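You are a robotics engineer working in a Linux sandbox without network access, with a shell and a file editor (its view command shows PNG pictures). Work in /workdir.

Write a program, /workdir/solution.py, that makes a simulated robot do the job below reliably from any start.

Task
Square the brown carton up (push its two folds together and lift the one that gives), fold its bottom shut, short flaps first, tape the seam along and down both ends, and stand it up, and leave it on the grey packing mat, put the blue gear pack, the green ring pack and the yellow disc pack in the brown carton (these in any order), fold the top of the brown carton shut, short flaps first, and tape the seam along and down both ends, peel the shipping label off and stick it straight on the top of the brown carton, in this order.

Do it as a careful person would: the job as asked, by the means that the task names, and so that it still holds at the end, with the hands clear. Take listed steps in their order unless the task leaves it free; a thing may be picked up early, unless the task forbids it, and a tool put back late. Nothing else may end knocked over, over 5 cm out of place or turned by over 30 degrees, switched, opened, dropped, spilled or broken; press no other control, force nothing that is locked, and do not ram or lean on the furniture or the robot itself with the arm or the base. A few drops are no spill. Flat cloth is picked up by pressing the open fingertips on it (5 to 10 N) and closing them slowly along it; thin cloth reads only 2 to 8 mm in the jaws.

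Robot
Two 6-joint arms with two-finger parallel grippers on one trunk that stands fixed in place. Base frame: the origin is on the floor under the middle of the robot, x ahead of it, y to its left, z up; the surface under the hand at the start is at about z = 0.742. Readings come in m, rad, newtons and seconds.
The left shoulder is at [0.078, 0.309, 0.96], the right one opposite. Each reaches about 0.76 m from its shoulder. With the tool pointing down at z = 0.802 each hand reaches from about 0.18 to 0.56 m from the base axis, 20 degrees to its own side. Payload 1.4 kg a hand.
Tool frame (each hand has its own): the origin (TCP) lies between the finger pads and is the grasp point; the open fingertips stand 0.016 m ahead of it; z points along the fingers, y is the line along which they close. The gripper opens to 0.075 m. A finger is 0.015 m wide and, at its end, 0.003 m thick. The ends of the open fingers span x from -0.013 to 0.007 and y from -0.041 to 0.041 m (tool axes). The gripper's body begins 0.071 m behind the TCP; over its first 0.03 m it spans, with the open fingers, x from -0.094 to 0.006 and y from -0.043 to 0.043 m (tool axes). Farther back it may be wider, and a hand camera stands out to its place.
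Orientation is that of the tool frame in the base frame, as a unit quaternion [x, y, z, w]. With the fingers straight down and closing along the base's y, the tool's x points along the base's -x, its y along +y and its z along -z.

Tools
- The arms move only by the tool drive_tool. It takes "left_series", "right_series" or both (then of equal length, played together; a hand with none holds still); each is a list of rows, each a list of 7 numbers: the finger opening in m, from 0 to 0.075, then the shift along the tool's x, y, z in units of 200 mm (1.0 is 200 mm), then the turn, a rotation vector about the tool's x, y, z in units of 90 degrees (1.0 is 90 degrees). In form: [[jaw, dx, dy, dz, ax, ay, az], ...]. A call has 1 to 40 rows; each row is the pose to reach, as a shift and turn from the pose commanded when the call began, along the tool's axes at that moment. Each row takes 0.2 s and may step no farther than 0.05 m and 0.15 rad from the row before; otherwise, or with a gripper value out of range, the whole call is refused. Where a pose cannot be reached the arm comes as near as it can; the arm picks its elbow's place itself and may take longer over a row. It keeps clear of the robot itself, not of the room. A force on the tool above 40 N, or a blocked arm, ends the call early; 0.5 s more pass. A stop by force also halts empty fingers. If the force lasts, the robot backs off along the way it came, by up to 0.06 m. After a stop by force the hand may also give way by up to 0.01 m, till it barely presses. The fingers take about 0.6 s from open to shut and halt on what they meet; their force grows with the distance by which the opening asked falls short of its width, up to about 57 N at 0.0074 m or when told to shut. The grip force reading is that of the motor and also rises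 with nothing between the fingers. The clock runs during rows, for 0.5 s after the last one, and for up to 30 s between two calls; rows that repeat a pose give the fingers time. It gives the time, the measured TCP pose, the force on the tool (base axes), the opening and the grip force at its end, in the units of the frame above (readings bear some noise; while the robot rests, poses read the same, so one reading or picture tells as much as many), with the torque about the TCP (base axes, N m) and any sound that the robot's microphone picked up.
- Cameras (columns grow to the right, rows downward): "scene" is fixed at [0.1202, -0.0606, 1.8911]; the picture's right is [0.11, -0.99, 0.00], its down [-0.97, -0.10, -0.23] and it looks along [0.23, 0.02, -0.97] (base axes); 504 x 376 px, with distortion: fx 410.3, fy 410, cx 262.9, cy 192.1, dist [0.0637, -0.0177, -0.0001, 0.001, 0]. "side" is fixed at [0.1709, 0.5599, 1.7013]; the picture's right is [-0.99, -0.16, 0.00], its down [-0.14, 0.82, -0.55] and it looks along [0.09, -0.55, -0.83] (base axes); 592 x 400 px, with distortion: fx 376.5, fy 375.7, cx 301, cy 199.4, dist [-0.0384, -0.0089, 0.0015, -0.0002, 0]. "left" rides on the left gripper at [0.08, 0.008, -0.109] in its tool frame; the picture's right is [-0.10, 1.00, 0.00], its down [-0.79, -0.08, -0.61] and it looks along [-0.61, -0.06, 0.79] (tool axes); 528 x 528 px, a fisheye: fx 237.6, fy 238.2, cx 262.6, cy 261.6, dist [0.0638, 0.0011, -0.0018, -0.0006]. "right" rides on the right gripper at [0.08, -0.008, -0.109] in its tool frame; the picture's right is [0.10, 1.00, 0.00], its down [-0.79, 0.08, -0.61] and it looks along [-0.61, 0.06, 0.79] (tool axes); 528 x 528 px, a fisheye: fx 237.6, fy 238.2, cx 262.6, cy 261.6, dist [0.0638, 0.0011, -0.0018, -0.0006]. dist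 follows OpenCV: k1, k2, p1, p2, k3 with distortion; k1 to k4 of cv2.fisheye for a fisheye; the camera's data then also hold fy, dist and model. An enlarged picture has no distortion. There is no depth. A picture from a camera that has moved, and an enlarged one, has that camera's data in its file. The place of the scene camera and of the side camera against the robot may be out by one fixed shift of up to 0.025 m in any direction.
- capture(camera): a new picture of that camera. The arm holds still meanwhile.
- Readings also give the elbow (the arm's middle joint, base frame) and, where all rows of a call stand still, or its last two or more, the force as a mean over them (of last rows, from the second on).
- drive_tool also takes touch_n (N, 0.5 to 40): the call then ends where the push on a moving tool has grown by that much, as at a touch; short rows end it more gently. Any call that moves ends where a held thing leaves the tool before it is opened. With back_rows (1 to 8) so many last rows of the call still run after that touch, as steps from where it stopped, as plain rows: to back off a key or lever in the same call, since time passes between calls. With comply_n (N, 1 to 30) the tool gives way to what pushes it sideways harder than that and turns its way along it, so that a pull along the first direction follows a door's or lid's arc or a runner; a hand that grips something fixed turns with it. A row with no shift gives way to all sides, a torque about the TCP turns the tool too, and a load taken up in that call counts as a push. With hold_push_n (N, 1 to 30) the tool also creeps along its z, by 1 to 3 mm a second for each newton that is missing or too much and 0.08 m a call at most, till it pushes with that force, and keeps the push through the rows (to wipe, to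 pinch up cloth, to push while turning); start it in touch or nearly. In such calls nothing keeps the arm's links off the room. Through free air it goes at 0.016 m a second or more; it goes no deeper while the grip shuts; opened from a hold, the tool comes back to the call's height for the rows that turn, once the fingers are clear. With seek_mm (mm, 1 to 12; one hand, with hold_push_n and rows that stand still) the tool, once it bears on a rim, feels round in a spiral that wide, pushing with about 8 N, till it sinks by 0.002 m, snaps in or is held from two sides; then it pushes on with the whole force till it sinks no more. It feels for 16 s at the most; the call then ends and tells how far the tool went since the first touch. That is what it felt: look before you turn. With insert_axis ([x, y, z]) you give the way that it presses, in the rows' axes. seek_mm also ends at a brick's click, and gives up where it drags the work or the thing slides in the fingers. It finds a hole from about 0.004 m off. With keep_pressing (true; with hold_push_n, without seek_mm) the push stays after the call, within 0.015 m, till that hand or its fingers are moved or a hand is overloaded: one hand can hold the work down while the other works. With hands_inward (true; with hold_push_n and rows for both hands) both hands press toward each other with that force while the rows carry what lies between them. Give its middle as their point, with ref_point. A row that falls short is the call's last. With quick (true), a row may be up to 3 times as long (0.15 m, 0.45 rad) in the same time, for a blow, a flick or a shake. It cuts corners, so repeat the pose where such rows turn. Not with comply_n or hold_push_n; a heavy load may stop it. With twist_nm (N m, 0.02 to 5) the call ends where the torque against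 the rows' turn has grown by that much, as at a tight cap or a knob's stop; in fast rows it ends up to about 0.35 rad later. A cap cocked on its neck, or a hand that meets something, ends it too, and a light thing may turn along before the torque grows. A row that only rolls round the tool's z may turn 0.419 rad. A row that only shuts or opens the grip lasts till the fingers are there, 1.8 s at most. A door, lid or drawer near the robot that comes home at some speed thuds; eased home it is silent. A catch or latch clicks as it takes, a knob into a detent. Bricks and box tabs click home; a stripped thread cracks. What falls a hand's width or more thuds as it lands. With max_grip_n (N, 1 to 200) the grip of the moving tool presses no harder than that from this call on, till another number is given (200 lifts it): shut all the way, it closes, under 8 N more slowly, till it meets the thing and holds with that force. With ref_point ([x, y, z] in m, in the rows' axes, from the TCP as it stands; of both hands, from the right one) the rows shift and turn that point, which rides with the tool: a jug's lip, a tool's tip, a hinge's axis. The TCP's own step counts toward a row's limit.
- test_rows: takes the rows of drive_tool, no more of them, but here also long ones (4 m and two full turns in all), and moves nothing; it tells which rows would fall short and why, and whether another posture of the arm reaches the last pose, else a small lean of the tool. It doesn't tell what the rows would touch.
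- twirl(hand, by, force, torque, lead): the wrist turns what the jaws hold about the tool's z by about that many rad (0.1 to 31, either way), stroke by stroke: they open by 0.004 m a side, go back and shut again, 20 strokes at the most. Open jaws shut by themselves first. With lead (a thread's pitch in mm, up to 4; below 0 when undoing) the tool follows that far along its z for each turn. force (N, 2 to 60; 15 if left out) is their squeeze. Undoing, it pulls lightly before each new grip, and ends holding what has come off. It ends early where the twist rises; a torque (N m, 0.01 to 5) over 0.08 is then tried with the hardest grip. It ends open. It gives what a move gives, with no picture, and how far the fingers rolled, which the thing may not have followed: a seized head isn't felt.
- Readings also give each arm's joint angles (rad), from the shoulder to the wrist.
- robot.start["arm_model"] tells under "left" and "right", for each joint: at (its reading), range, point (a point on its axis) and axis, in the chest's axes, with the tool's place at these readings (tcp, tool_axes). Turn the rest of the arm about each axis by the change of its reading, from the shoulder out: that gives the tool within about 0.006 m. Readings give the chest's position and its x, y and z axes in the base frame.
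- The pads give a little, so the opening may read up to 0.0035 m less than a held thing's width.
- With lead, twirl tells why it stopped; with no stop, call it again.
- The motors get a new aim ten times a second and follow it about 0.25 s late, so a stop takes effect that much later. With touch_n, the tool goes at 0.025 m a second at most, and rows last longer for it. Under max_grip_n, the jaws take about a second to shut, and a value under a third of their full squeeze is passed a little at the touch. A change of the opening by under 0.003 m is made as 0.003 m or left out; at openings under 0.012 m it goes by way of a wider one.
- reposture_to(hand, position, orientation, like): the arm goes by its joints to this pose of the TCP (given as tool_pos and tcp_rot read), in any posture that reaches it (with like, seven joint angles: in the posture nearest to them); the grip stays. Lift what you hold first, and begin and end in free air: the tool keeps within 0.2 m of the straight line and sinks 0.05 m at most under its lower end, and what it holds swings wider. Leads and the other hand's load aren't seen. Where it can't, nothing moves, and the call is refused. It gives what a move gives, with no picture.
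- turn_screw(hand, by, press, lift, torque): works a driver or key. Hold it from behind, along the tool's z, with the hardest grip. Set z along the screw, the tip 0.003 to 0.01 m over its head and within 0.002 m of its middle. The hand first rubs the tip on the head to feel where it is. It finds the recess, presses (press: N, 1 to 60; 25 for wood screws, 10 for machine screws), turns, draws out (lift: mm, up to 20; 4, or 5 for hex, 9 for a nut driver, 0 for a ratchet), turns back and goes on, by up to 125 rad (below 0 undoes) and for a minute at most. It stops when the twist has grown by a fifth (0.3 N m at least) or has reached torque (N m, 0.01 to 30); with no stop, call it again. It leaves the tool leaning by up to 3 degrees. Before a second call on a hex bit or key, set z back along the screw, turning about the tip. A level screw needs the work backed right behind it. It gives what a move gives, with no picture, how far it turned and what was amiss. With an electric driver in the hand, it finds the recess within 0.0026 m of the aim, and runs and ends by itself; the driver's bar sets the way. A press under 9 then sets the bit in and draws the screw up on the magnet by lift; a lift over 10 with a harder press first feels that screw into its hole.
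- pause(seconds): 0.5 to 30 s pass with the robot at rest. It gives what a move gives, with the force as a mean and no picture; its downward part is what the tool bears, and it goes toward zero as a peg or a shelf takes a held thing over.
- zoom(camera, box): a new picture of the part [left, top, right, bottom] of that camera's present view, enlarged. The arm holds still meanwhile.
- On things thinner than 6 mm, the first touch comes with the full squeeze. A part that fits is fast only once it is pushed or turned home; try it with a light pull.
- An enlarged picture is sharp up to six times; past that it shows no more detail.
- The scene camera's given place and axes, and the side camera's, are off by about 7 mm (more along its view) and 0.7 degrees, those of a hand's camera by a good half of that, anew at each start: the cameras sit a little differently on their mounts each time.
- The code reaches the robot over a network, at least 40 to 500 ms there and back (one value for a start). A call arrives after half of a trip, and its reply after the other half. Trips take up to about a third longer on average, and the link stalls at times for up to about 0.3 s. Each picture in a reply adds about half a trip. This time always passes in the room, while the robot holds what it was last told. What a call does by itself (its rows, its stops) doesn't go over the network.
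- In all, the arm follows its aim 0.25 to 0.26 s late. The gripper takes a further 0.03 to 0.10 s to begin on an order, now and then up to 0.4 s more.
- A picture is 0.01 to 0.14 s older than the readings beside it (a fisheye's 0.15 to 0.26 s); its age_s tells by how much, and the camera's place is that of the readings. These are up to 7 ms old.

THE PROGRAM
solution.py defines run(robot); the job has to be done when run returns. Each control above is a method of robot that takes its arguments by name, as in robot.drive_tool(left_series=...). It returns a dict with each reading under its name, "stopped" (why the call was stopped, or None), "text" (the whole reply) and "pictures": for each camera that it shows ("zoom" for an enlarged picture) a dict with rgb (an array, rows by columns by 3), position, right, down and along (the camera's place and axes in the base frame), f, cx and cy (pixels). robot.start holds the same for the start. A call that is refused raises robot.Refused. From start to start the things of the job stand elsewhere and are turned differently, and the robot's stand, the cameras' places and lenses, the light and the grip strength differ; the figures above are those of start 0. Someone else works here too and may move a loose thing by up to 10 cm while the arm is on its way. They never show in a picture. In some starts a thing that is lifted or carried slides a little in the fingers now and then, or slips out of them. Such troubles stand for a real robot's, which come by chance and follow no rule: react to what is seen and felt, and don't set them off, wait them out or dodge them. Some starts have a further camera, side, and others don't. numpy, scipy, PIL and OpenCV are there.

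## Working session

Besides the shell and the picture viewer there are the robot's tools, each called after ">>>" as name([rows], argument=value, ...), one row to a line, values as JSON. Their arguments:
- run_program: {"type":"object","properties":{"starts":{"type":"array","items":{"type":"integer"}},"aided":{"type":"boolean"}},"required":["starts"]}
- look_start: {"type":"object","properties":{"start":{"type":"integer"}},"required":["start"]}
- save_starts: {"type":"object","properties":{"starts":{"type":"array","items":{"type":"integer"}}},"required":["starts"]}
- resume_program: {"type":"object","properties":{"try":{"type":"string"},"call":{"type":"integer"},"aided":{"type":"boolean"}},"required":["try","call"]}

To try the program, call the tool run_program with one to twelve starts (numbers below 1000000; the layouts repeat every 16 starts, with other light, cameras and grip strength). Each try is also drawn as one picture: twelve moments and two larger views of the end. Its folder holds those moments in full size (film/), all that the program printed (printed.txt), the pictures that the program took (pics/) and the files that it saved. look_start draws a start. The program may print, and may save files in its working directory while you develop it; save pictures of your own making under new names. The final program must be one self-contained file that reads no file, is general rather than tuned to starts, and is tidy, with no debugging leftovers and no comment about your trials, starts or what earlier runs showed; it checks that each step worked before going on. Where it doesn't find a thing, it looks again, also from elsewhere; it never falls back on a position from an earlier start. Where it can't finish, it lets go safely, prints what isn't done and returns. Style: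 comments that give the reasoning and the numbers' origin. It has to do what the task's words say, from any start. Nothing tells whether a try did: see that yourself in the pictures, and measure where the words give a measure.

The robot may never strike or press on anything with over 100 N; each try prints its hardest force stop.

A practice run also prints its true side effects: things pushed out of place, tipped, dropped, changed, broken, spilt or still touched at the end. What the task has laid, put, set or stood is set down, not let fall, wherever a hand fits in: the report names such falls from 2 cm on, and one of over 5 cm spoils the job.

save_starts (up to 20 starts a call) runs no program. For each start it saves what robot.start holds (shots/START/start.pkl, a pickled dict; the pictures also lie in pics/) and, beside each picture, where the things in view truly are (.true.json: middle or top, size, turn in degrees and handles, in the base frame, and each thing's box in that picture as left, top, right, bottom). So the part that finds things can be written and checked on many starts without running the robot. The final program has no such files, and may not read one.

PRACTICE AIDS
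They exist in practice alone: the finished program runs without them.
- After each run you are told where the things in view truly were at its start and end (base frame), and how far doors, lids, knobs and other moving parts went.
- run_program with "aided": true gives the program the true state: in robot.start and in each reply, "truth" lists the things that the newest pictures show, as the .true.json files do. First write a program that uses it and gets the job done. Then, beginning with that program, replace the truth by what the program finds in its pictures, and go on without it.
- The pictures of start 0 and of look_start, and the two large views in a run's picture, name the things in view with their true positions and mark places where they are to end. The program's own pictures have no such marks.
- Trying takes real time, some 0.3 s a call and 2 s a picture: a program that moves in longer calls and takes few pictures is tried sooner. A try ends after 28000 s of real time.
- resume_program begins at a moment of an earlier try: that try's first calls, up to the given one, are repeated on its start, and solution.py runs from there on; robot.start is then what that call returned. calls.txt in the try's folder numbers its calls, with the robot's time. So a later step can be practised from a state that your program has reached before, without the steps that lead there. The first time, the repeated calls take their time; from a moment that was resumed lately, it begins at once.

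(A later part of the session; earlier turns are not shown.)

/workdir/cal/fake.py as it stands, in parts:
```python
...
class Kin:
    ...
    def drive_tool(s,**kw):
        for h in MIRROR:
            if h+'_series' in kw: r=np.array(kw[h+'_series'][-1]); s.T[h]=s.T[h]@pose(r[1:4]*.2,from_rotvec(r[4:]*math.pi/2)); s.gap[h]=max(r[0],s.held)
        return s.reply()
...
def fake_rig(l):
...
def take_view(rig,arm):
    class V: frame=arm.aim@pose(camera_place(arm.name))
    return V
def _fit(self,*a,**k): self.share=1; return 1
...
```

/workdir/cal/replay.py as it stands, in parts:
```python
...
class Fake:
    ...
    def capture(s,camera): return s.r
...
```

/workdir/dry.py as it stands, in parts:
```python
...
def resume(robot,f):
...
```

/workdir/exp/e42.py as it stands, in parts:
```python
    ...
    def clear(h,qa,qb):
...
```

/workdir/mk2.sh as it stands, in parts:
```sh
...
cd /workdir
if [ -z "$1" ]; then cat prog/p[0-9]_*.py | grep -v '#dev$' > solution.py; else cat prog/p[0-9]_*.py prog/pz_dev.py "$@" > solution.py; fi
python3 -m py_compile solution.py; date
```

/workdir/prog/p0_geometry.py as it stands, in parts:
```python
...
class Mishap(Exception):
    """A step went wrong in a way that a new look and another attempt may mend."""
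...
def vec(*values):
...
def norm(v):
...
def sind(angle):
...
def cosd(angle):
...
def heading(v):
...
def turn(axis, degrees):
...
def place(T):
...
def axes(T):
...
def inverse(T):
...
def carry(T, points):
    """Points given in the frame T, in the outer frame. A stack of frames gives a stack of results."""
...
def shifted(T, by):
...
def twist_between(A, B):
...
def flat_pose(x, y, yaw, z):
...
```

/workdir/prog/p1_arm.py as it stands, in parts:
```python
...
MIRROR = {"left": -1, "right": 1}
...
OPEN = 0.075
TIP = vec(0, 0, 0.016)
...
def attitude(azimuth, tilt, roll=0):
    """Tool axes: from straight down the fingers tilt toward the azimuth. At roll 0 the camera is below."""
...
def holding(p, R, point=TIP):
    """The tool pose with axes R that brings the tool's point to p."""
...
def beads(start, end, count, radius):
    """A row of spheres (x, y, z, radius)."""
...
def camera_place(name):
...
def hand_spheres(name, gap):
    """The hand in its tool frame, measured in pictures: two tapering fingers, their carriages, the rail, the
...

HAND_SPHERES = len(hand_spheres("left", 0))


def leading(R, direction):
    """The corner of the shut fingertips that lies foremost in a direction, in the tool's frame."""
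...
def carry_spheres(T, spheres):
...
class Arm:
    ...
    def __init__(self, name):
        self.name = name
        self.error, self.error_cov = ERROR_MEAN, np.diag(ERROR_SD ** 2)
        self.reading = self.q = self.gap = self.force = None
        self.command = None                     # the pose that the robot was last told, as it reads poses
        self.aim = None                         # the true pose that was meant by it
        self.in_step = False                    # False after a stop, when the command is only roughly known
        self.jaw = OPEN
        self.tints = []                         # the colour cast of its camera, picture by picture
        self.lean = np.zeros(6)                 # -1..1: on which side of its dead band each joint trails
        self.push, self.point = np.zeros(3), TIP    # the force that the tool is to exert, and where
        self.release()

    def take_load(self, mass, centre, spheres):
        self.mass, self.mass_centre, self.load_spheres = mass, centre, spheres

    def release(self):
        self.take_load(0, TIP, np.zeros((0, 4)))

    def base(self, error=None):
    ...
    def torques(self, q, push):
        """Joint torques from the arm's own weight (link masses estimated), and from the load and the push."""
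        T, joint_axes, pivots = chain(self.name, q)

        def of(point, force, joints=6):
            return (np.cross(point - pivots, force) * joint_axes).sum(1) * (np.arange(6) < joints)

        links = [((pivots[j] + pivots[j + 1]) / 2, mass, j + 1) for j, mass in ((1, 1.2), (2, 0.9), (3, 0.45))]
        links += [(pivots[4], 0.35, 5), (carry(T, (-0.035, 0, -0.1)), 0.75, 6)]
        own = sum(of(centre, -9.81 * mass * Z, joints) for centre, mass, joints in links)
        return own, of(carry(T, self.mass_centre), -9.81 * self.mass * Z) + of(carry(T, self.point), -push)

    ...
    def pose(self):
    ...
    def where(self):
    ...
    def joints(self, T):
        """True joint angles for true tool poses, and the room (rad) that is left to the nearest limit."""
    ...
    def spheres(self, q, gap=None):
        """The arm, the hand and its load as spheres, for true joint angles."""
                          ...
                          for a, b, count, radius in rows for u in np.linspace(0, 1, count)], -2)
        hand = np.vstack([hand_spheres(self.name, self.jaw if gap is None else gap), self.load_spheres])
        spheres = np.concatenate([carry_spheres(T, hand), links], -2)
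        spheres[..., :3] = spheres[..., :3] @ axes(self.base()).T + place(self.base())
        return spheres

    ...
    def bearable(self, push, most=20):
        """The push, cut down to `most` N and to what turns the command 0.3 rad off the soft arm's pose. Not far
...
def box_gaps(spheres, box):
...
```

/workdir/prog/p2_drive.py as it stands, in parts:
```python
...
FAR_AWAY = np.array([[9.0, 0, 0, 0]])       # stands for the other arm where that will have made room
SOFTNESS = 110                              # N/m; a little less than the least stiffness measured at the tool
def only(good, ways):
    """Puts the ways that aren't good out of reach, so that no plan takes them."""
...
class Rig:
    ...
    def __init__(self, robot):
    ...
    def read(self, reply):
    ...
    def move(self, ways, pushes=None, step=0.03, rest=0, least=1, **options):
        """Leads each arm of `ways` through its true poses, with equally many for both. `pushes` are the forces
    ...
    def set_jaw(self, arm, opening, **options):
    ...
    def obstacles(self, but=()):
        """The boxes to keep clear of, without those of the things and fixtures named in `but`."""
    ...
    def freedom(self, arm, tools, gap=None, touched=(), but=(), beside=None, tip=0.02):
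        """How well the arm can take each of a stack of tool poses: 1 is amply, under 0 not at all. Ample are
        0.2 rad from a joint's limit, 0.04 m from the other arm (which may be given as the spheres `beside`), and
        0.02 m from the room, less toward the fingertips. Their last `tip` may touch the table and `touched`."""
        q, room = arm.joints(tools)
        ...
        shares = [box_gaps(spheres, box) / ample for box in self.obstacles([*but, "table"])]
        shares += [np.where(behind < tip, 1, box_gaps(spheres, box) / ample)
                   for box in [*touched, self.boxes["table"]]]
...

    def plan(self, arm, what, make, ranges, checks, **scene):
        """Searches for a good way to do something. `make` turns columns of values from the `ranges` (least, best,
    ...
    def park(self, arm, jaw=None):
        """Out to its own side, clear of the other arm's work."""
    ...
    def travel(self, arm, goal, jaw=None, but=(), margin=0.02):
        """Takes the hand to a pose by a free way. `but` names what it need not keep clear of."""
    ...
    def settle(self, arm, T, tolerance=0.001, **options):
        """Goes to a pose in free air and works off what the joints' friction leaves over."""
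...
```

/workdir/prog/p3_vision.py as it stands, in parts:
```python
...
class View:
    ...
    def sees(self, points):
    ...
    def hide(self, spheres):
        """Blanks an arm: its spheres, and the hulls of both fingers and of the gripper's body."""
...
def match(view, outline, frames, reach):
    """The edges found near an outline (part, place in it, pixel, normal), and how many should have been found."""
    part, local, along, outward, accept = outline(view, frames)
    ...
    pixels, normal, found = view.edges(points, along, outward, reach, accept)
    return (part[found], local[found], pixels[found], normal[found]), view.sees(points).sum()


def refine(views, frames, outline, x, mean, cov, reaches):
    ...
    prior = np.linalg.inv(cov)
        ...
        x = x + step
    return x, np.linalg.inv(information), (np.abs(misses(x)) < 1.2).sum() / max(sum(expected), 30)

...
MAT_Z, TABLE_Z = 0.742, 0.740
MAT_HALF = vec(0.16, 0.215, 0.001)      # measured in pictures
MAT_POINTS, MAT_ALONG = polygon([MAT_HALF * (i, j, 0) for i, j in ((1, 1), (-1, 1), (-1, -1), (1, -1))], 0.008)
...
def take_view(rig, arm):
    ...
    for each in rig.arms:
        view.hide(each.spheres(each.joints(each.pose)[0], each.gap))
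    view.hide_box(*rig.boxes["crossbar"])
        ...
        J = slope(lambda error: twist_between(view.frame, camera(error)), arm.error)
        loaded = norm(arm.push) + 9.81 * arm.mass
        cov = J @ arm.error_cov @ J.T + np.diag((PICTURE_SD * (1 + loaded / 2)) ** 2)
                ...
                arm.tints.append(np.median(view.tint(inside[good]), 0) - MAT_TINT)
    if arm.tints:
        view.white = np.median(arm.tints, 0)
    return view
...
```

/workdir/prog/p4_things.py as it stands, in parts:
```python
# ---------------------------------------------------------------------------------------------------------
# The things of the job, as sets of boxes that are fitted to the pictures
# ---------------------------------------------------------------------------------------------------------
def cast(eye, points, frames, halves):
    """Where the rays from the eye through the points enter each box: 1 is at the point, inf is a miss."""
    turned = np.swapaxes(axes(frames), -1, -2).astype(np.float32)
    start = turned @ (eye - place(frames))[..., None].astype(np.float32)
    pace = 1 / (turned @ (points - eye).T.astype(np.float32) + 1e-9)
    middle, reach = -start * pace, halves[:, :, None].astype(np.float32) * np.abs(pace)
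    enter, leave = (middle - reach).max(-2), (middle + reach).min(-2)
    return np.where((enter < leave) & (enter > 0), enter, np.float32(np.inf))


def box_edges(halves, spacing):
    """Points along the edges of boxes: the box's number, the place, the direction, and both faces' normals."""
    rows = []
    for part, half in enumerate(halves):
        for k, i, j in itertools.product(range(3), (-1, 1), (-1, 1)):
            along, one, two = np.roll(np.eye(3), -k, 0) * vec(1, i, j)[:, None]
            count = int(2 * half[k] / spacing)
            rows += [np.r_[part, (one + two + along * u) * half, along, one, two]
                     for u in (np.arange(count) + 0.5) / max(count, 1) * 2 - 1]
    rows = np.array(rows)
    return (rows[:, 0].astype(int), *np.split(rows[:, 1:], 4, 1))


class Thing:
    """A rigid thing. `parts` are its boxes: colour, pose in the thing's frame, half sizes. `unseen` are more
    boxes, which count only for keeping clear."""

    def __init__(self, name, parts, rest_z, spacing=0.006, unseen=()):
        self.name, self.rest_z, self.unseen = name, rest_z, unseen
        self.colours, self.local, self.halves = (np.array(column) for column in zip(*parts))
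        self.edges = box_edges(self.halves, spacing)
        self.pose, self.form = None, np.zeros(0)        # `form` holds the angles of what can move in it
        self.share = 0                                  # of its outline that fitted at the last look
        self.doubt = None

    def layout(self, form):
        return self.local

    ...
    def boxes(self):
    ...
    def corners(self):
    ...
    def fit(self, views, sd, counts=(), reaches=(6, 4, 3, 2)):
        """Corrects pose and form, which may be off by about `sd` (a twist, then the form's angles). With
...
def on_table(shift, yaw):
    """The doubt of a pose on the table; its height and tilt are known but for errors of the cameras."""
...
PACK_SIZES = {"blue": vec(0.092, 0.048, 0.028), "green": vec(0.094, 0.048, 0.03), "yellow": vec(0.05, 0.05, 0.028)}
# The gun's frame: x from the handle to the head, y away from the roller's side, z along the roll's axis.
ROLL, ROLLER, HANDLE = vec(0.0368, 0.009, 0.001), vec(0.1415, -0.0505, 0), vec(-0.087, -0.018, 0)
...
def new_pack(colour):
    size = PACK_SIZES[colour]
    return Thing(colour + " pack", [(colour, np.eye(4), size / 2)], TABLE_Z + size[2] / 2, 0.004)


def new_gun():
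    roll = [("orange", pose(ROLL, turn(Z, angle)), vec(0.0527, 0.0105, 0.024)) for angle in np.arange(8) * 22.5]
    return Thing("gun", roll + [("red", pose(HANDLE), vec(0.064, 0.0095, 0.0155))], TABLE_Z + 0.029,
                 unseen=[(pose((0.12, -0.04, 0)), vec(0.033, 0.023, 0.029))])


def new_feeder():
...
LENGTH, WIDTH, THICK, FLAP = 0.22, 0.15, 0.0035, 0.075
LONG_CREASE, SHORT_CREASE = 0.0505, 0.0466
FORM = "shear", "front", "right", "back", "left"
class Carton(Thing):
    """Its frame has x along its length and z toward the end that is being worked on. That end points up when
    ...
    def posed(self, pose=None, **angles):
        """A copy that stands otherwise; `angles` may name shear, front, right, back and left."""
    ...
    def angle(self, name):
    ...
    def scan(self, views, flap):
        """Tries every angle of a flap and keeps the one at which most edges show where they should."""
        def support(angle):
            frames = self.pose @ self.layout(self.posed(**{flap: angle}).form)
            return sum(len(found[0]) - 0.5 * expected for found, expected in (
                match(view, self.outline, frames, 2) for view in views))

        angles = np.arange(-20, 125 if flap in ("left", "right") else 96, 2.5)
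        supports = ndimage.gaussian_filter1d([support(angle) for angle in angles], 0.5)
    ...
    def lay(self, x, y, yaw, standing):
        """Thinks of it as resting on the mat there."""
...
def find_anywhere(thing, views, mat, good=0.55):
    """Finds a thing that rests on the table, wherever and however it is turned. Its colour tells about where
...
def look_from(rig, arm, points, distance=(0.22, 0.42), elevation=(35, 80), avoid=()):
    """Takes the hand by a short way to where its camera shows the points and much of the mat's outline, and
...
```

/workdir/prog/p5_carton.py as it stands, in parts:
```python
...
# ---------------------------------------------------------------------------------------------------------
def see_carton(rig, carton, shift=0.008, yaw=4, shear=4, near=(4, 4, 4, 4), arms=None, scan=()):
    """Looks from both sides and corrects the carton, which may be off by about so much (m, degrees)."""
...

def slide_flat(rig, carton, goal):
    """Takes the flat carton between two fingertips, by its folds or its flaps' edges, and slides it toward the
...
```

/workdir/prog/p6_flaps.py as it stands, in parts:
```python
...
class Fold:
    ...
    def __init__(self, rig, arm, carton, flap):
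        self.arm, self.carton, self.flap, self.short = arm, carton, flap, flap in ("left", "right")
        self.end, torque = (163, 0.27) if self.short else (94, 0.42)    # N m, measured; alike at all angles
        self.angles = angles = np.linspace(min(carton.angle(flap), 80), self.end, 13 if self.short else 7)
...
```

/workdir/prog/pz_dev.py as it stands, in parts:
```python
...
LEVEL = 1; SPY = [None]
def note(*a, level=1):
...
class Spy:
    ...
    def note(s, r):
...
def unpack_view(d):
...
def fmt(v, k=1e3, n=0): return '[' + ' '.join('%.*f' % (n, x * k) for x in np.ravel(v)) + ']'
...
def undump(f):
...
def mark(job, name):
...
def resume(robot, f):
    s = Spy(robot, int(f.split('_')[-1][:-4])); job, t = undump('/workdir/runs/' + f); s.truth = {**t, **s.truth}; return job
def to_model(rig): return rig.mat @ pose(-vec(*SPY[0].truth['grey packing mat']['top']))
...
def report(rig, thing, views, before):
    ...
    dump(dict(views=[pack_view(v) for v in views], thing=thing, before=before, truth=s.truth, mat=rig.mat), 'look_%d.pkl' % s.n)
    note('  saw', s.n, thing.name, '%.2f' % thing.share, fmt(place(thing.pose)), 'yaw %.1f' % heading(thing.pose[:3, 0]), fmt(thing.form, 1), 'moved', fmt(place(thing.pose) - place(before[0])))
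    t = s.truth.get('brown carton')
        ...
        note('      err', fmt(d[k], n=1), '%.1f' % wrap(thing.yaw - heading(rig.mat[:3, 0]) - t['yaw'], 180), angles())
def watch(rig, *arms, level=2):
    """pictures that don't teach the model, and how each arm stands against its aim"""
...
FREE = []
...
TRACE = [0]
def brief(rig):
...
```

View /workdir/tmp/a.png

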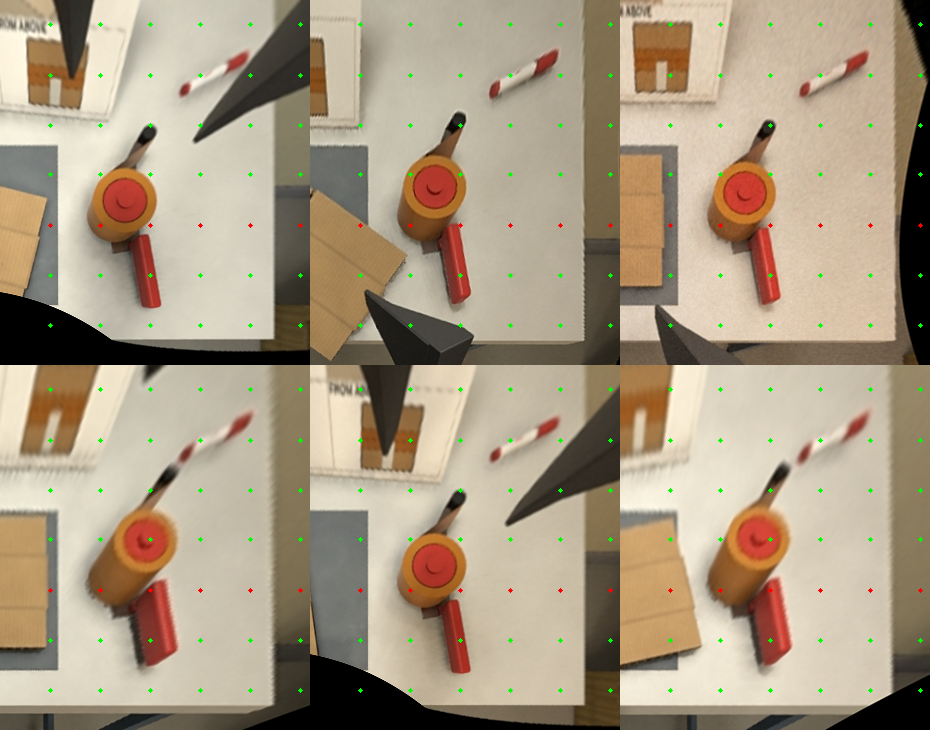

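```bash
cd /workdir && python3 - <<'E'
def sub(p,*pairs):
    s=open(p).read()
    for a,b in zip(pairs[::2],pairs[1::2]):
        assert a in s,(p,a)
        s=s.replace(a,b)
    open(p,'w').write(s)
sub('prog/p1_arm.py',
'''        self.release()

    def take_load(self, mass, centre, spheres):
        self.mass, self.mass_centre, self.load_spheres = mass, centre, spheres

    def release(self):
        self.take_load(0, TIP, np.zeros((0, 4)))
''','''        self.held, self.load = None, np.eye(4)      # the thing that it carries, and its pose in the tool's frame

    @property
    def weight(self):
        return 9.81 * self.held.mass if self.held else 0
''',
"of(carry(T, self.mass_centre), -9.81 * self.mass * Z)","of(place(T @ self.load), -self.weight * Z)",
'''        hand = np.vstack([hand_spheres(self.name, self.jaw if gap is None else gap), self.load_spheres])
        spheres = np.concatenate([carry_spheres(T, hand), links], -2)
''','''        hand = carry_spheres(T, hand_spheres(self.name, self.jaw if gap is None else gap))
        load = [carry_spheres(T @ self.load, self.held.spheres)] if self.held else []
        spheres = np.concatenate([hand, links, *load], -2)
''',
'HAND_SPHERES = len(hand_spheres("left", 0))','HAND_SPHERES = len(hand_spheres("left", 0))\nARM_SPHERES = HAND_SPHERES + 13     # with those of the links; those of a load follow')
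sub('prog/p2_drive.py',
'''        shares += [np.where(behind < tip, 1,''','''        behind[:, ARM_SPHERES:] = -1
        shares += [np.where(behind < tip, 1,''',
"Their last `tip` may touch the table and `touched`.\"\"\"","Their last `tip` and the load may touch the table\n        and the boxes `touched`.\"\"\"")
sub('prog/p3_vision.py',
"view.hide(each.spheres(each.joints(each.pose)[0], each.gap))","view.hide(each.spheres(each.joints(each.pose)[0], each.gap)[:ARM_SPHERES])",
"loaded = norm(arm.push) + 9.81 * arm.mass","loaded = norm(arm.push) + arm.weight",
'''    if arm.tints:
''','''    view.mount = inverse(arm.pose) @ camera(arm.error)
    if arm.tints:
''',
'and how many should have been found."""','and the parts of all that were sought."""',
"view.sees(points).sum()\n","part[view.sees(points)]\n",
"max(sum(expected), 30)","max(sum(map(len, expected)), 30)")
sub('prog/p4_things.py',
'''            return sum(len(found[0]) - 0.5 * expected for found, expected in (''','''            return sum((found[0] == part).sum() - 0.5 * (sought == part).sum() for found, sought in (''',
'''        angles = np.arange(-20, 125''','''        part, angles = 3 + FORM.index(flap), np.arange(-20, 125''',
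'''    def __init__(self, name, parts, rest_z, spacing=0.006, unseen=()):
        self.name, self.rest_z, self.unseen = name, rest_z, unseen
''','''    def __init__(self, name, parts, rest_z, spacing=0.006, unseen=(), mass=0, spheres=None):
        self.name, self.rest_z, self.unseen, self.mass, self.spheres = name, rest_z, unseen, mass, spheres
''',
'''boxes, which count only for keeping clear."""''','''boxes, which count only for keeping clear; `spheres` stand for it while it is carried."""''',
'''    return Thing(colour + " pack", [(colour, np.eye(4), size / 2)], TABLE_Z + size[2] / 2, 0.004)
''','''    end = (size[0] - size[1]) / 2 * X
    return Thing(colour + " pack", [(colour, np.eye(4), size / 2)], TABLE_Z + size[2] / 2, 0.004,
                 mass=PACK_MASSES[colour], spheres=beads(-end, end, 3, 0.028))
''',
'''# The gun's frame''','''PACK_MASSES = {"blue": 0.35, "green": 0.3, "yellow": 0.2}       # weighed in the hand, like the gun
# The gun's frame''',
'''    return Thing("gun", roll + [("red", pose(HANDLE), vec(0.064, 0.0095, 0.0155))], TABLE_Z + 0.029,
                 unseen=[(pose((0.12, -0.04, 0)), vec(0.033, 0.023, 0.029))])
''','''    spheres = np.vstack([np.c_[ROLL + turn(Z, np.arange(6) * 60) @ X * 0.028, np.full(6, 0.029)],
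                         beads(HANDLE - X * 0.055, HANDLE + X * 0.055, 5, 0.017),
                         *(beads(ROLLER + Z * z, vec(0.1, -0.025, z), 3, 0.015) for z in (-0.016, 0.016))])
    return Thing("gun", roll + [("red", pose(HANDLE), vec(0.064, 0.0095, 0.0155))], TABLE_Z + 0.029,
                 unseen=[(pose((0.12, -0.04, 0)), vec(0.033, 0.023, 0.029))], mass=0.38, spheres=spheres)
''')
sub('prog/p6_flaps.py',"(94, 0.42)","(89, 0.42)")
sub('prog/pz_dev.py',"    job, t = undump","    job, t = undump") if 0 else None
s=open('prog/pz_dev.py').read()
s=s.replace("s.truth = {**t, **s.truth}; return job","s.truth = {**t, **s.truth}; upgrade(job); return job")
s+='''
def upgrade(rig):
    """states saved by earlier versions"""
    if not isinstance(rig, Rig): return
    for a in rig.arms:
        if not hasattr(a, 'held'): a.held, a.load = None, np.eye(4)
    for t in rig.things:
        n = new_gun() if t.name == 'gun' else new_pack(t.name.split()[0]) if 'pack' in t.name else new_feeder() if t.name == 'feeder' else Carton()
        for k in ('mass', 'spheres'): setattr(t, k, getattr(n, k))
'''
open('prog/pz_dev.py','w').write(s)
E
cat > tmp/sub.py <<'E'
def sub(p,*pairs):
    p='/workdir/prog/'+[f for f in __import__('os').listdir('/workdir/prog') if f.startswith(p)][0]; s=open(p).read()
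    for a,b in zip(pairs[::2],pairs[1::2]):
        assert a in s,(p,a)
        s=s.replace(a,b)
    open(p,'w').write(s)
def between(p,a,b,new):
    p='/workdir/prog/'+[f for f in __import__('os').listdir('/workdir/prog') if f.startswith(p)][0]; s=open(p).read()
    i=s.index(a); j=s.index(b,i+1) if b else len(s)
    open(p,'w').write(s[:i]+new+s[j:])
E
cat mk2.sh dry.py lib2.py
cat > tmp/s3.py <<'E'
exec(open('/workdir/lib2.py').read()); import sys,time; LEVEL=1
class S: fake=1
SPY[0]=S
for f in sys.argv[1:]:
    d=undump(f); views=[unpack_view(v) for v in d['views']]; c=d['thing']; S.truth=d['truth']
    if not views or not c.standing: continue
    for n in FORM[1:]: c.scan(views,n)
    print(f,fmt(c.form[1:5],1),[round(S.truth.get('brown carton %s bottom flap'%n,{'now':999})['now']) for n in FORM[1:]])
E
python3 tmp/s3.py runs/07[5-9]*/look*.pkl runs/08*/look*.pkl
```

```text
#!/bin/bash
# mk2.sh [exp file]: builds solution.py from prog/ (with the dev part and the experiment if one is given)
cd /workdir
if [ -z "$1" ]; then cat prog/p[0-9]_*.py | grep -v '#dev$' > solution.py; else cat prog/p[0-9]_*.py prog/pz_dev.py "$@" > solution.py; fi
python3 -m py_compile solution.py; date
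"""dry.py exp/fX.py: runs an experiment that begins with resume() on the kinematic fake"""
exec(open('/workdir/cal/fake.py').read())
class V0:
    lens={'f':237}; fit=1
    def project(s,p): return vec(260,260)
    def sees(s,p): return True
def take_view(rig,arm):
    v=V0(); v.frame=arm.aim@pose(camera_place(arm.name)); return v
Kin.zoom=Kin.capture=Kin.pause=lambda s,**k:s.reply()
def resume(robot,f):
    s=Spy(robot); s.fake=1; job,t=undump('/workdir/runs/'+f); s.truth=t; rig=getattr(job,'rig',job)
    for a in rig.arms:
        robot.T[a.name]=a.aim; a.command_for=lambda q,push,before,a=a: chain(a.name,q)[0]; a.link_angles=lambda a=a:a.q; a.error=a.error*0; a.command=a.aim
    rig.read(robot.reply()); return job
exec(open(sys.argv[1]).read())
run(Kin({}))
import glob as _g, os as _o
_o.environ['OMP_NUM_THREADS']='1'; _o.environ['OPENBLAS_NUM_THREADS']='1'
for _f in sorted(_g.glob('/workdir/prog/p[0-9z]_*.py')): exec(compile(open(_f).read(),_f,'exec'))
MATS=[(.385,-.25),(.435,-.3),(.385,-.3),(.485,-.2),(.585,-.25),(.535,-.35),(.385,-.25),(.585,-.3),(.385,-.2),(.435,-.25),(.485,-.15),(.435,-.25),(.485,-.25),(.485,-.2),(.385,-.3),(.385,-.25)]
runs/075_start22/look_107.pkl [0 -2 0 42] [-2, -1, 1, 44]
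runs/077_start22/look_150.pkl [-2 120 0 118] [-1, -1, 1, 117]
runs/078_start22/look_219.pkl [-12 -2 -2 38] [-12, -3, -1, 38]
runs/079_start22/look_133.pkl [-2 0 0 120] [-1, -1, 1, 121]
runs/079_start22/look_184.pkl [0 102 0 102] [-1, 103, 1, 102]
runs/080_start22/look_208.pkl [28 102 8 102] [29, 103, 1, 102]
runs/080_start22/look_232.pkl [28 102 30 100] [29, 102, 30, 102]
runs/081_start22/look_217.pkl [52 100 2 100] [53, 103, 1, 102]
runs/081_start22/look_249.pkl [52 102 52 100] [53, 102, 53, 102]
```

```bash
cd /workdir && git init -q 2>/dev/null; cat > .gitignore <<'E'
runs
shots
tmp/*.png
pics
__pycache__
start0
E
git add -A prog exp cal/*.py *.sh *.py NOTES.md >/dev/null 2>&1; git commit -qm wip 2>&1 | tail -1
python3 - <<'E'
exec(open('/workdir/tmp/sub.py').read())
s=open('/workdir/prog/p4_things.py').read()
s=s.rstrip('\n')+'''


def see(rig, thing, arms, shift=0.008, yaw=4, form=(), scan=()):
    """Looks at a thing with the cameras of these arms and corrects its pose, which may be off by about so much
    (m, degrees), and its form. If it doesn't fit there, it is sought farther off, at last all over the table.
    The flaps named in `scan` may have any angle."""
    size, views = np.ptp(thing.corners(), axis=0).max(), []
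    for arm in arms:
        views.append(look_from(rig, arm, thing.corners(), (0.12 + 0.35 * size, 0.22 + 0.7 * size), avoid=views))
    before, fits = (thing.pose, thing.form), []
    for effort in range(4):
        thing.pose, thing.form = before
        if effort < 2:
            sd = np.r_[on_table(shift + 0.035 * effort, yaw + 10 * effort), form]
            thing.fit(views, sd, (1000, 400, 400, 400)[:4 * effort], (10, 7, 5, 3, 2))
        else:
            for arm in rig.arms:
                around = carry(rig.mat, MAT_POINTS[::4] - 0.25 * MIRROR[arm.name] * Y)
                views.append(look_from(rig, arm, around, (0.3, 0.55), avoid=views))
            if find_anywhere(thing, views, rig.mat):
                views = [look_from(rig, arm, thing.corners(), avoid=views) for arm in arms]
                thing.fit(views, np.r_[on_table(0.005, 3), form])
        for flap in scan:
            thing.scan(views, flap)
        if scan:
            thing.fit(views, np.r_[on_table(0.003, 2), np.full(9, 2)], reaches=(3, 2))
        fits.append((thing.share, thing.pose, thing.form))
        thing.share, thing.pose, thing.form = max(fits, key=lambda fit: fit[0])
        if thing.share > (0.66, 0.55, 0.5, 0.45)[effort]:       # a true fit gives 0.7 or more as a rule
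            report(rig, thing, views, before)  #dev
            return views
    thing.pose, thing.form = before
    raise Mishap(f"the {thing.name} is not to be seen")


def confirm(rig, arm, thing):
    """A last look from where the hand waits, since someone may have moved the thing meanwhile. Gives the small
    correction by which the hand's way has to be moved."""
    view, before = take_view(rig, arm), (thing.pose, thing.form)
    thing.fit([view], np.r_[on_table(0.004, 2), np.full(len(thing.form), 1)], reaches=(12, 8, 5, 3))
    report(rig, thing, [view], before)  #dev
    if thing.share < 0.25 or norm(place(thing.pose) - place(before[0])) > 0.012:
        thing.pose, thing.form = before
        raise Mishap(f"the {thing.name} is no longer where it was")
    return thing.pose @ inverse(before[0])


# ---------------------------------------------------------------------------------------------------------
# Picking up and setting down
# ---------------------------------------------------------------------------------------------------------
def hovering(T, height=0.06):
    return shifted(T, height * Z)


def pick_up(rig, arm, thing, grip, opening, width, squeeze=200):
    """Takes a thing at the tool pose `grip`, where it is `width` thick, and lifts it a little."""
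    arm.point = TIP
    rig.travel(arm, hovering(grip), opening)
    grip = confirm(rig, arm, thing) @ grip
    rig.settle(arm, hovering(grip, 0.035), 0.002)
    rig.settle(arm, grip, 0.002, step=0.012)
    rig.set_jaw(arm, 0, max_grip_n=squeeze)
    if abs(arm.gap - width) > 0.006:
        rig.set_jaw(arm, opening)
        rig.move({arm: hovering(grip)})
        raise Mishap(f"the {thing.name} wasn't caught")
    rig.things.remove(thing)
    arm.held, arm.load = thing, inverse(arm.pose) @ thing.pose
    rig.move({arm: hovering(grip, 0.04)}, step=0.012, rest=1)
    see_held(rig, arm)


def see_held(rig, arm):
    """Corrects how the load sits in the hand: it sinks round the fingers' pads and may slide between them."""
    thing, view = arm.held, take_view(rig, arm)
    view.frame, thing.pose = view.mount, arm.load
    before = arm.load, thing.form  #dev
    thing.fit([view], np.r_[0.006, 0.003, 0.006, np.radians([1, 5, 1.5])], reaches=(24, 16, 10, 6, 4, 3))
    report(rig, thing, [view], before)  #dev
    if thing.share > 0.3:
        arm.load = thing.pose
    thing.pose = arm.pose @ arm.load


def set_down(rig, arm, goal, opening):
    """Lowers the load from just above its goal till it rests there, and draws the hand up."""
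    thing, arm.point = arm.held, place(arm.load)
    T = goal @ inverse(arm.load)
    rig.settle(arm, hovering(T, 0.012), 0.002, step=0.012)
    rig.move({arm: shifted(arm.aim, -0.013 * Z)}, step=0.004)
    arm.held = None
    rig.things.append(thing)
    rig.move({arm: arm.aim}, least=2, rest=1)
    thing.pose = flat_pose(*place(arm.pose @ arm.load)[:2], heading((arm.pose @ arm.load)[:3, 0]), place(goal)[2])
    rig.set_jaw(arm, opening)
    rig.move({arm: hovering(arm.aim)}, step=0.015)
'''
open('/workdir/prog/p4_things.py','w').write(s)
between('p5','def see_carton','def slide_flat','''def see_carton(rig, carton, shift=0.008, yaw=4, shear=3, scan=()):
    return see(rig, carton, rig.arms, shift, yaw, np.r_[shear, np.full(8, 2)], scan)


''')
sub('p5','# ---------------------------------------------------------------------------------------------------------\n# Handling the carton','\n\n# ---------------------------------------------------------------------------------------------------------\n# Handling the carton')
sub('pz',"fmt(place(thing.pose) - place(before[0])))","fmt(place(thing.pose) - place(before[0])), fmt(np.degrees(twist_between(before[0], thing.pose)[3:]), 1, 1))",
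"def watch(","""def true_pose(rig, name, k='centre'):
    t = SPY[0].truth[name]; return to_model(rig) @ pose(vec(*t[k]), turn(Z, t['yaw']))
def watch(""")
open('/workdir/prog/p7_tape.py','w').write('''

# ---------------------------------------------------------------------------------------------------------
# The tape gun. It is drawn from right to left, with the right hand pointing forward and its camera on the side
# of the roll. The wrist can't take the gun that way as it lies at first, so it is turned on the table before.
# ---------------------------------------------------------------------------------------------------------
HANDLE_WIDTH, HANDLE_OPENING, ROLLER_RADIUS = 0.022, 0.06, 0.012
WORKING_GRIP = holding(vec(-0.045, HANDLE[1], -0.018), attitude(0, 10, 180))        # in the gun's frame


def carrying_grip(tilt):
    return holding(vec(-0.06, HANDLE[1], -0.018), attitude(0, tilt))


def can_take_gun(rig, gun):
    grip = gun.pose @ WORKING_GRIP
    return rig.freedom(rig.right, np.array([grip, hovering(grip)]), HANDLE_OPENING, but=["gun"], beside=FAR_AWAY).min() > 0.4


def move_gun(rig, gun, home, to_home):
    """Carries the gun home, or to a place near its home at which the working grip can be taken."""
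    arm = rig.right

    def make(x, y, yaw, tilt):
        goals = flat_pose(home[0, 3] + x, home[1, 3] + y, heading(home[:3, 0]) + yaw, gun.rest_z)
        grips = carrying_grip(tilt)
        way = np.stack([gun.pose @ grips, goals @ grips, goals @ (grips if to_home else WORKING_GRIP)], 1)
        # The gun itself has to lie clear of the rest, with its roll on the table and off the mat.
        rolls = carry(inverse(rig.mat), carry(goals, ROLL))
        gap = np.min([box_gaps(carry_spheres(goals, gun.spheres), box).min(1) for box in rig.obstacles(["gun", "table"])], 0)
        good = to_home | (gap > 0.03) & (rolls[:, 0] > -0.15) & (rolls[:, 1] < -MAT_HALF[1] - 0.06)
        return only(good, np.concatenate([way, hovering(way)], 1)), goals

    ranges = [(-0.15, -0.02, 0.02), (-0.04, 0, 0.06), (15, 40, 80)]
    ranges = [(-0.012, 0, 0.012), (-0.012, 0, 0.012), (-8, 0, 8)] if to_home else ranges
    way, goal = rig.plan(arm, "move the gun", make, ranges + [(0, 20, 45)], dict.fromkeys(range(6), {}),
                         gap=HANDLE_OPENING, but=["gun"], beside=FAR_AWAY)
    pick_up(rig, arm, gun, way[0], HANDLE_OPENING, HANDLE_WIDTH)
    rig.move({arm: hovering(goal, 0.035) @ inverse(arm.load)}, step=0.015)
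    set_down(rig, arm, goal, HANDLE_OPENING)


def put_gun_down(rig, goal):
    arm = rig.right
    rig.travel(arm, hovering(goal) @ inverse(arm.load))
    see_held(rig, arm)
    set_down(rig, arm, goal, HANDLE_OPENING)


class Taping:
    """The plan to lay one strip: up the right wall, along the seam and down the left wall. Places are those of the
    roller's axis, along the carton and up from its top. The gun's pitch is 0 with its handle level and ahead of
    the roller; the normals are the angles of the taped surface, from 0 at the right wall to 180 at the left one."""
    TAIL = 0.058

    def __init__(self, rig, carton):
        self.rig, self.carton, self.arm = rig, carton, rig.right
        self.top = carton.pose @ pose(Z * (LONG_CREASE + THICK / 2))
        self.bias = np.zeros(2)     # N, along and across the track: what friction and the model's errors take
        wall, rim = LENGTH / 2 + THICK + ROLLER_RADIUS, LENGTH / 2 - THICK
        corner = [(rim + 0.007 * (1 - n / 90) + ROLLER_RADIUS * cosd(n), -0.006 * (1 - n / 90) + ROLLER_RADIUS * sind(n))
                  for n in (0, 30, 60, 90)]
        # Stretches of rows: along, up, the shares of the three pitches (first wall, top, last wall), normal, push.
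        self.stretches = {
            "near": [(wall + 0.02, -self.TAIL, 1, 0, 0, 0, 0)],
            "start": [(wall, -self.TAIL, 1, 0, 0, 0, 5)],
            "wall": [(wall, up, 1, 0, 0, 0, 5) for up in (-0.04, -0.022)],
            "corner": [(*at, 1 - n / 300, n / 300, 0, n, 4 + n / 30) for at, n in zip(corner, (0, 30, 60, 90))],
            "first": [(a, ROLLER_RADIUS, 1 - u, u, 0, 90, 8) for a, u in ((0.085, 0.5), (0.065, 0.7), (0.045, 0.85))],
            "seam": [(a, ROLLER_RADIUS, 0, 1, 0, 90, 7) for a in np.linspace(0.02, -0.08, 5)]
                    + [(-0.1, ROLLER_RADIUS, 0, 1, 0, 90, 5)],
            "off": [(-0.115, 0.014, 0, 1, 0, 90, 0), (-wall - 0.02, 0.012, 0, 0.8, 0.2, 90, 0),
                    (-wall - 0.02, -0.002, 0, 0.3, 0.7, 135, 0), (-wall - 0.012, -0.012, 0, 0, 1, 180, 0)],
            "far": [(-wall, up, 0, 0, 1, 180, 4.5) for up in np.linspace(-0.012, -self.TAIL, 4)],
            "cut": [(-wall - 0.015, -self.TAIL, 0, 0, 1, 180, 0)]}
        rows = np.array([self.stretches[name][-1] for name in ("near", "corner", "first", "seam", "off", "far")])

        def make(*pitches):
            return self.tools(rows, np.transpose(pitches)), np.transpose(pitches)

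        self.keys, self.pitches = rig.plan(self.arm, "draw the tape", make, [(88, 100, 108), (50, 62, 75), (-5, 8, 18)],
                                           dict.fromkeys(range(6), {}), but=["carton"], beside=FAR_AWAY,
                                           touched=carton.posed(front=90, back=90).boxes())

    def tools(self, rows, pitches):
        rows = np.array(rows, float)
        R = turn(Y, pitches @ rows[:, 2:5].T) @ turn(X, 90)
        return self.top @ holding(np.c_[rows[:, 0], 0 * rows[:, 0], rows[:, 1]], R, ROLLER) @ inverse(self.arm.load)

    def spheres(self, *keys):
        return np.vstack(self.arm.spheres(self.arm.joints(self.keys[list(keys)])[0]))

    def roll(self, name, tolerance=0.006):
        """Draws the roller through a stretch; gives whether tape was heard to unwind. The arm is so soft that its
        push across the surface can be set outright, while along it the lag has to be worked off."""
        rig, arm, rows = self.rig, self.arm, self.stretches[name]
        rig.heard, arm.point = [], carry(arm.load, ROLLER)
        for T, (*_, angle, push) in zip(self.tools(rows, self.pitches), rows):
            normal, across, ahead = (axes(self.top) @ turn(Y, -angle)).T
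            for _ in range(4):
                rig.move({arm: T}, {arm: self.bias @ (ahead, across) - push * normal}, step=0.008, least=2)
                lag = np.array([ahead, across]) @ arm.lag()
                self.bias = np.clip(self.bias + SOFTNESS * lag, -7, 7)
                taped(rig, self, name, T)  #dev
                if norm(lag) < tolerance:
                    break
            if norm(lag) > 0.025:
                raise Mishap("the gun is caught")
        return any("rip" in line for line in rig.heard)

    def plan_hold(self):
        """The open left fingers press a long flap each, near the left end."""
        arm, raised = self.rig.left, FLAP * cosd(min(self.carton.angle("front"), self.carton.angle("back")))

        def make(along, azimuth, tilt):
            R = attitude(azimuth, tilt)
            way = self.top @ holding(np.outer(along, X), R, leading(R, -Z) * (1, 0, 1))
            return np.stack([hovering(way, raised + 0.02), way], 1), leading(R, -Z) * (1, 0, 1)

        return self.rig.plan(arm, "hold the flaps", make, [(-0.09, -0.06, -0.04), (-20, 0, 35), (20, 35, 56)],
                             {0: {"gap": OPEN}, 1: {"gap": 0.022, "beside": self.spheres(0, 1, 2)}}, but=["carton"],
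                             beside=self.spheres(0), touched=self.carton.posed(front=90, back=90).boxes())

    def plan_far_hold(self):
        """The left hand reaches over the right one and presses on the top, so that the carton stands the roller."""
        def make(along, across, azimuth, tilt, roll):
            R = attitude(azimuth, tilt, roll)
            way = self.top @ holding(np.c_[along, across, 0 * along], R, leading(R, -Z))
            return np.stack([hovering(way, 0.03), way], 1), leading(R, -Z)

        return self.rig.plan(self.rig.left, "hold the carton", make,
                             [(-0.08, -0.02, 0.04), (-0.06, 0.06), (-70, 70), (20, 40, 62), (-120, 120)], {0: {}, 1: {}},
                             gap=0, but=["carton"], beside=self.spheres(4, 5), touched=self.carton.boxes()[:4])

    def run(self):
        rig, carton, (left, right) = self.rig, self.carton, self.rig.arms
        hold, left.point = self.plan_hold()
        far_hold, far_point = self.plan_far_hold()
        rig.travel(left, hold[0], OPEN)
        rig.move({left: hovering(hold[1], 0.01)}, {left: left.bearable(-10 * Z)}, step=0.008)
        left.jaw = 0.022
        rig.move({left: hold[1]}, {left: left.bearable(-15 * Z)}, least=4, rest=2)
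        carton.form = carton.posed(front=90, back=90).form
        watch(rig, left)  #dev
        rig.travel(right, self.keys[0])
        see_held(rig, right)
        self.roll("near", 0.003)
        self.roll("start")
        note('   rip', self.roll("wall"), self.roll("corner", 0.004), self.roll("first"))
        rig.move({left: [hold[1], hovering(hold[1], 0.015), hovering(hold[1], 0.02) @ pose(-0.03 * Z)]},
                 {left: np.zeros((3, 3))}, least=2)
        rig.park(left)
        mark(rig, 'first')  #dev
        note('   rip', self.roll("seam"), self.roll("off"))
        watch(rig, right)  #dev
        left.point = far_point
        rig.travel(left, far_hold[0], 0)
        rig.move({left: far_hold[1]}, step=0.01)
        rig.move({left: far_hold[1]}, {left: left.bearable(-11 * Z)}, least=3, rest=1)
        note('   rip', self.roll("far"))
        watch(rig, left, right)  #dev
        self.roll("cut")
        rig.move({left: far_hold[::-1]}, {left: np.zeros((2, 3))}, least=2)
        rig.park(left)
''')
s=open('/workdir/prog/pz_dev.py').read()
s+='''def taped(rig, t, name, T):
    if not TRACE[0] or SPY[0].fake: return
    a = t.arm; TRACE.append(0); k = TRACE.count(0)
    if k % TRACE[0] == 0: rig.read(rig.robot.capture(camera='scene'))
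    print('   ', SPY[0].n, name, fmt(carry(inverse(t.top), carry(T, a.point))[::2]), fmt(-a.lag() @ axes(t.top)), fmt(t.bias, 1), 'rip' * any('rip' in l for l in rig.heard), brief(rig) if k % TRACE[0] == 0 else '')
'''
open('/workdir/prog/pz_dev.py','w').write(s)
sub('cal/../../cal/fake.py') if 0 else None
E
python3 - <<'E'
s=open('/workdir/cal/fake.py').read()
s=s.replace("    class V: frame=arm.aim@pose(camera_place(arm.name))\n","    class V: frame=arm.aim@pose(camera_place(arm.name)); mount=np.eye(4)\n")
s=s.replace("s.gap[h]=max(r[0],s.held)","s.gap[h]=max(r[0],s.held)")
s+='''
_pick_up=pick_up
def pick_up(rig,arm,thing,grip,opening,width,*a,**k):
    rig.robot.r.held=width; _pick_up(rig,arm,thing,grip,opening,width,*a,**k); rig.robot.r.held=.003
'''
open('/workdir/cal/fake.py','w').write(s)
s=open('/workdir/dry.py').read()
s=s.replace("return v\n","v.mount=np.eye(4); return v\n").replace("rig=getattr(job,'rig',job)","rig=getattr(job,'rig',job); upgrade(rig)")
open('/workdir/dry.py','w').write(s)
E
cat > tmp/k3.py <<'E'
exec(open('/workdir/cal/fake.py').read()); LEVEL=int(sys.argv[1])
for l in (map(int,sys.argv[2:]) if sys.argv[2:] else (0,1,2,3,4,5,7,8,10)):
  for stage in 'bt':
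    t0=time.time(); FREE.clear(); rig=fake_rig(l); carton,gun=rig.things[:2]; L,R=rig.arms; home=gun.pose
    m=place(rig.mat); y=np.clip(-.12,m[1]+.06,m[1]+.09); carton.form[:5]=87,53,102,53,102
    if stage=='b': carton.lay(max(.42,m[0]-.14),y,-85,True)
    else: carton.form[5:]=90; carton.lay(np.clip(.42,m[0]-.075,m[0]+.075),y,-85,True); del rig.things[3:]
    try:
        if not can_take_gun(rig,gun): move_gun(rig,gun,home,False)
        g1=gun.pose; print(can_take_gun(rig,gun),end=' ')
        pick_up(rig,R,gun,gun.pose@WORKING_GRIP,HANDLE_OPENING,HANDLE_WIDTH)
        t=Taping(rig,carton); t.run(); put_gun_down(rig,g1); move_gun(rig,gun,home,True)
    except Mishap as e: print(e)
    print(l,stage,fmt(place(carton.pose)),fmt([f for f,n in FREE],1,2),'%.0fs'%(time.time()-t0))
E
python3 tmp/k3.py 0 2>&1 | cut -c1-220
```

```text
bash: line 314: git: command not found
True 0 b [420 -160 867] [1.00 1.00 1.00 1.00] 3s
True 0 t [420 -160 794] [0.99 1.00 0.99 1.00] 2s
True 1 b [420 -210 867] [1.00 1.00 0.92 1.00] 2s
True 1 t [420 -210 794] [1.00 1.00 1.00 1.00] 3s
True 2 b [420 -210 867] [1.00 1.00 0.92 1.00] 4s
True 2 t [420 -210 794] [1.00 1.00 1.00 1.00] 4s
True 3 b [420 -120 867] [1.00 0.92 1.00 1.00 1.00] 3s
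True 3 t [420 -120 794] [1.00 0.96 1.00 1.00 1.00] 2s
True 4 b [445 -160 867] [1.00 1.00 1.00 1.00 1.00] 2s
True 4 t [510 -160 794] [1.00 1.00 1.00 1.00 1.00] 2s
True 5 b [420 -260 867] [0.98 1.00 1.00 0.89 1.00] 3s
True 5 t [460 -260 794] [0.98 1.00 0.99 0.80 1.00] 3s
True 7 b [445 -210 867] [1.00 1.00 1.00 0.98 1.00] 3s
True 7 t [510 -210 794] [1.00 1.00 1.00 0.98 1.00] 3s
True 8 b [420 -120 867] [1.00 0.92 1.00 1.00 1.00] 3s
True 8 t [420 -120 794] [1.00 0.96 1.00 1.00 1.00] 3s
True 10 b [420 -90 867] [1.00 0.25 1.00 0.93 1.00] 3s
True 10 t [420 -90 794] [1.00 0.54 1.00 1.00 1.00] 3s
```

```bash
cd /workdir && cat > exp/f10.py <<'E'

def run(robot):
    global LEVEL; LEVEL=3
    rig=resume(robot,'081_start22/state_249.pkl'); carton,gun,feeder=rig.things[:3]; L,R=rig.arms; home=gun.pose
    carton.form[1:5]=53,102,53,102
    TRACE[:]=1,'b'
    see(rig,gun,[R])
    if not can_take_gun(rig,gun): move_gun(rig,gun,home,False); see(rig,gun,[R])
    rig.stand=gun.pose
    pick_up(rig,R,gun,gun.pose@WORKING_GRIP,HANDLE_OPENING,HANDLE_WIDTH); mark(rig,'gun')
    t=Taping(rig,carton); t.run(); mark(rig,'taped')
E
python3 dry.py exp/f10.py | tail; ./mk2.sh exp/f10.py
```

```text
== gun at call 7, t 0, real 0
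   plan r draw the tape 1.00 [100 62 8]
   plan l hold the flaps 1.00 [-69 1 39]
   plan l hold the carton 0.90 [-36 -25 51 46 36]
   rip False False False
== first at call 25, t 0, real 1
   rip False False
   rip False
== taped at call 45, t 0, real 2
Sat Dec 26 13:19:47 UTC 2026
```

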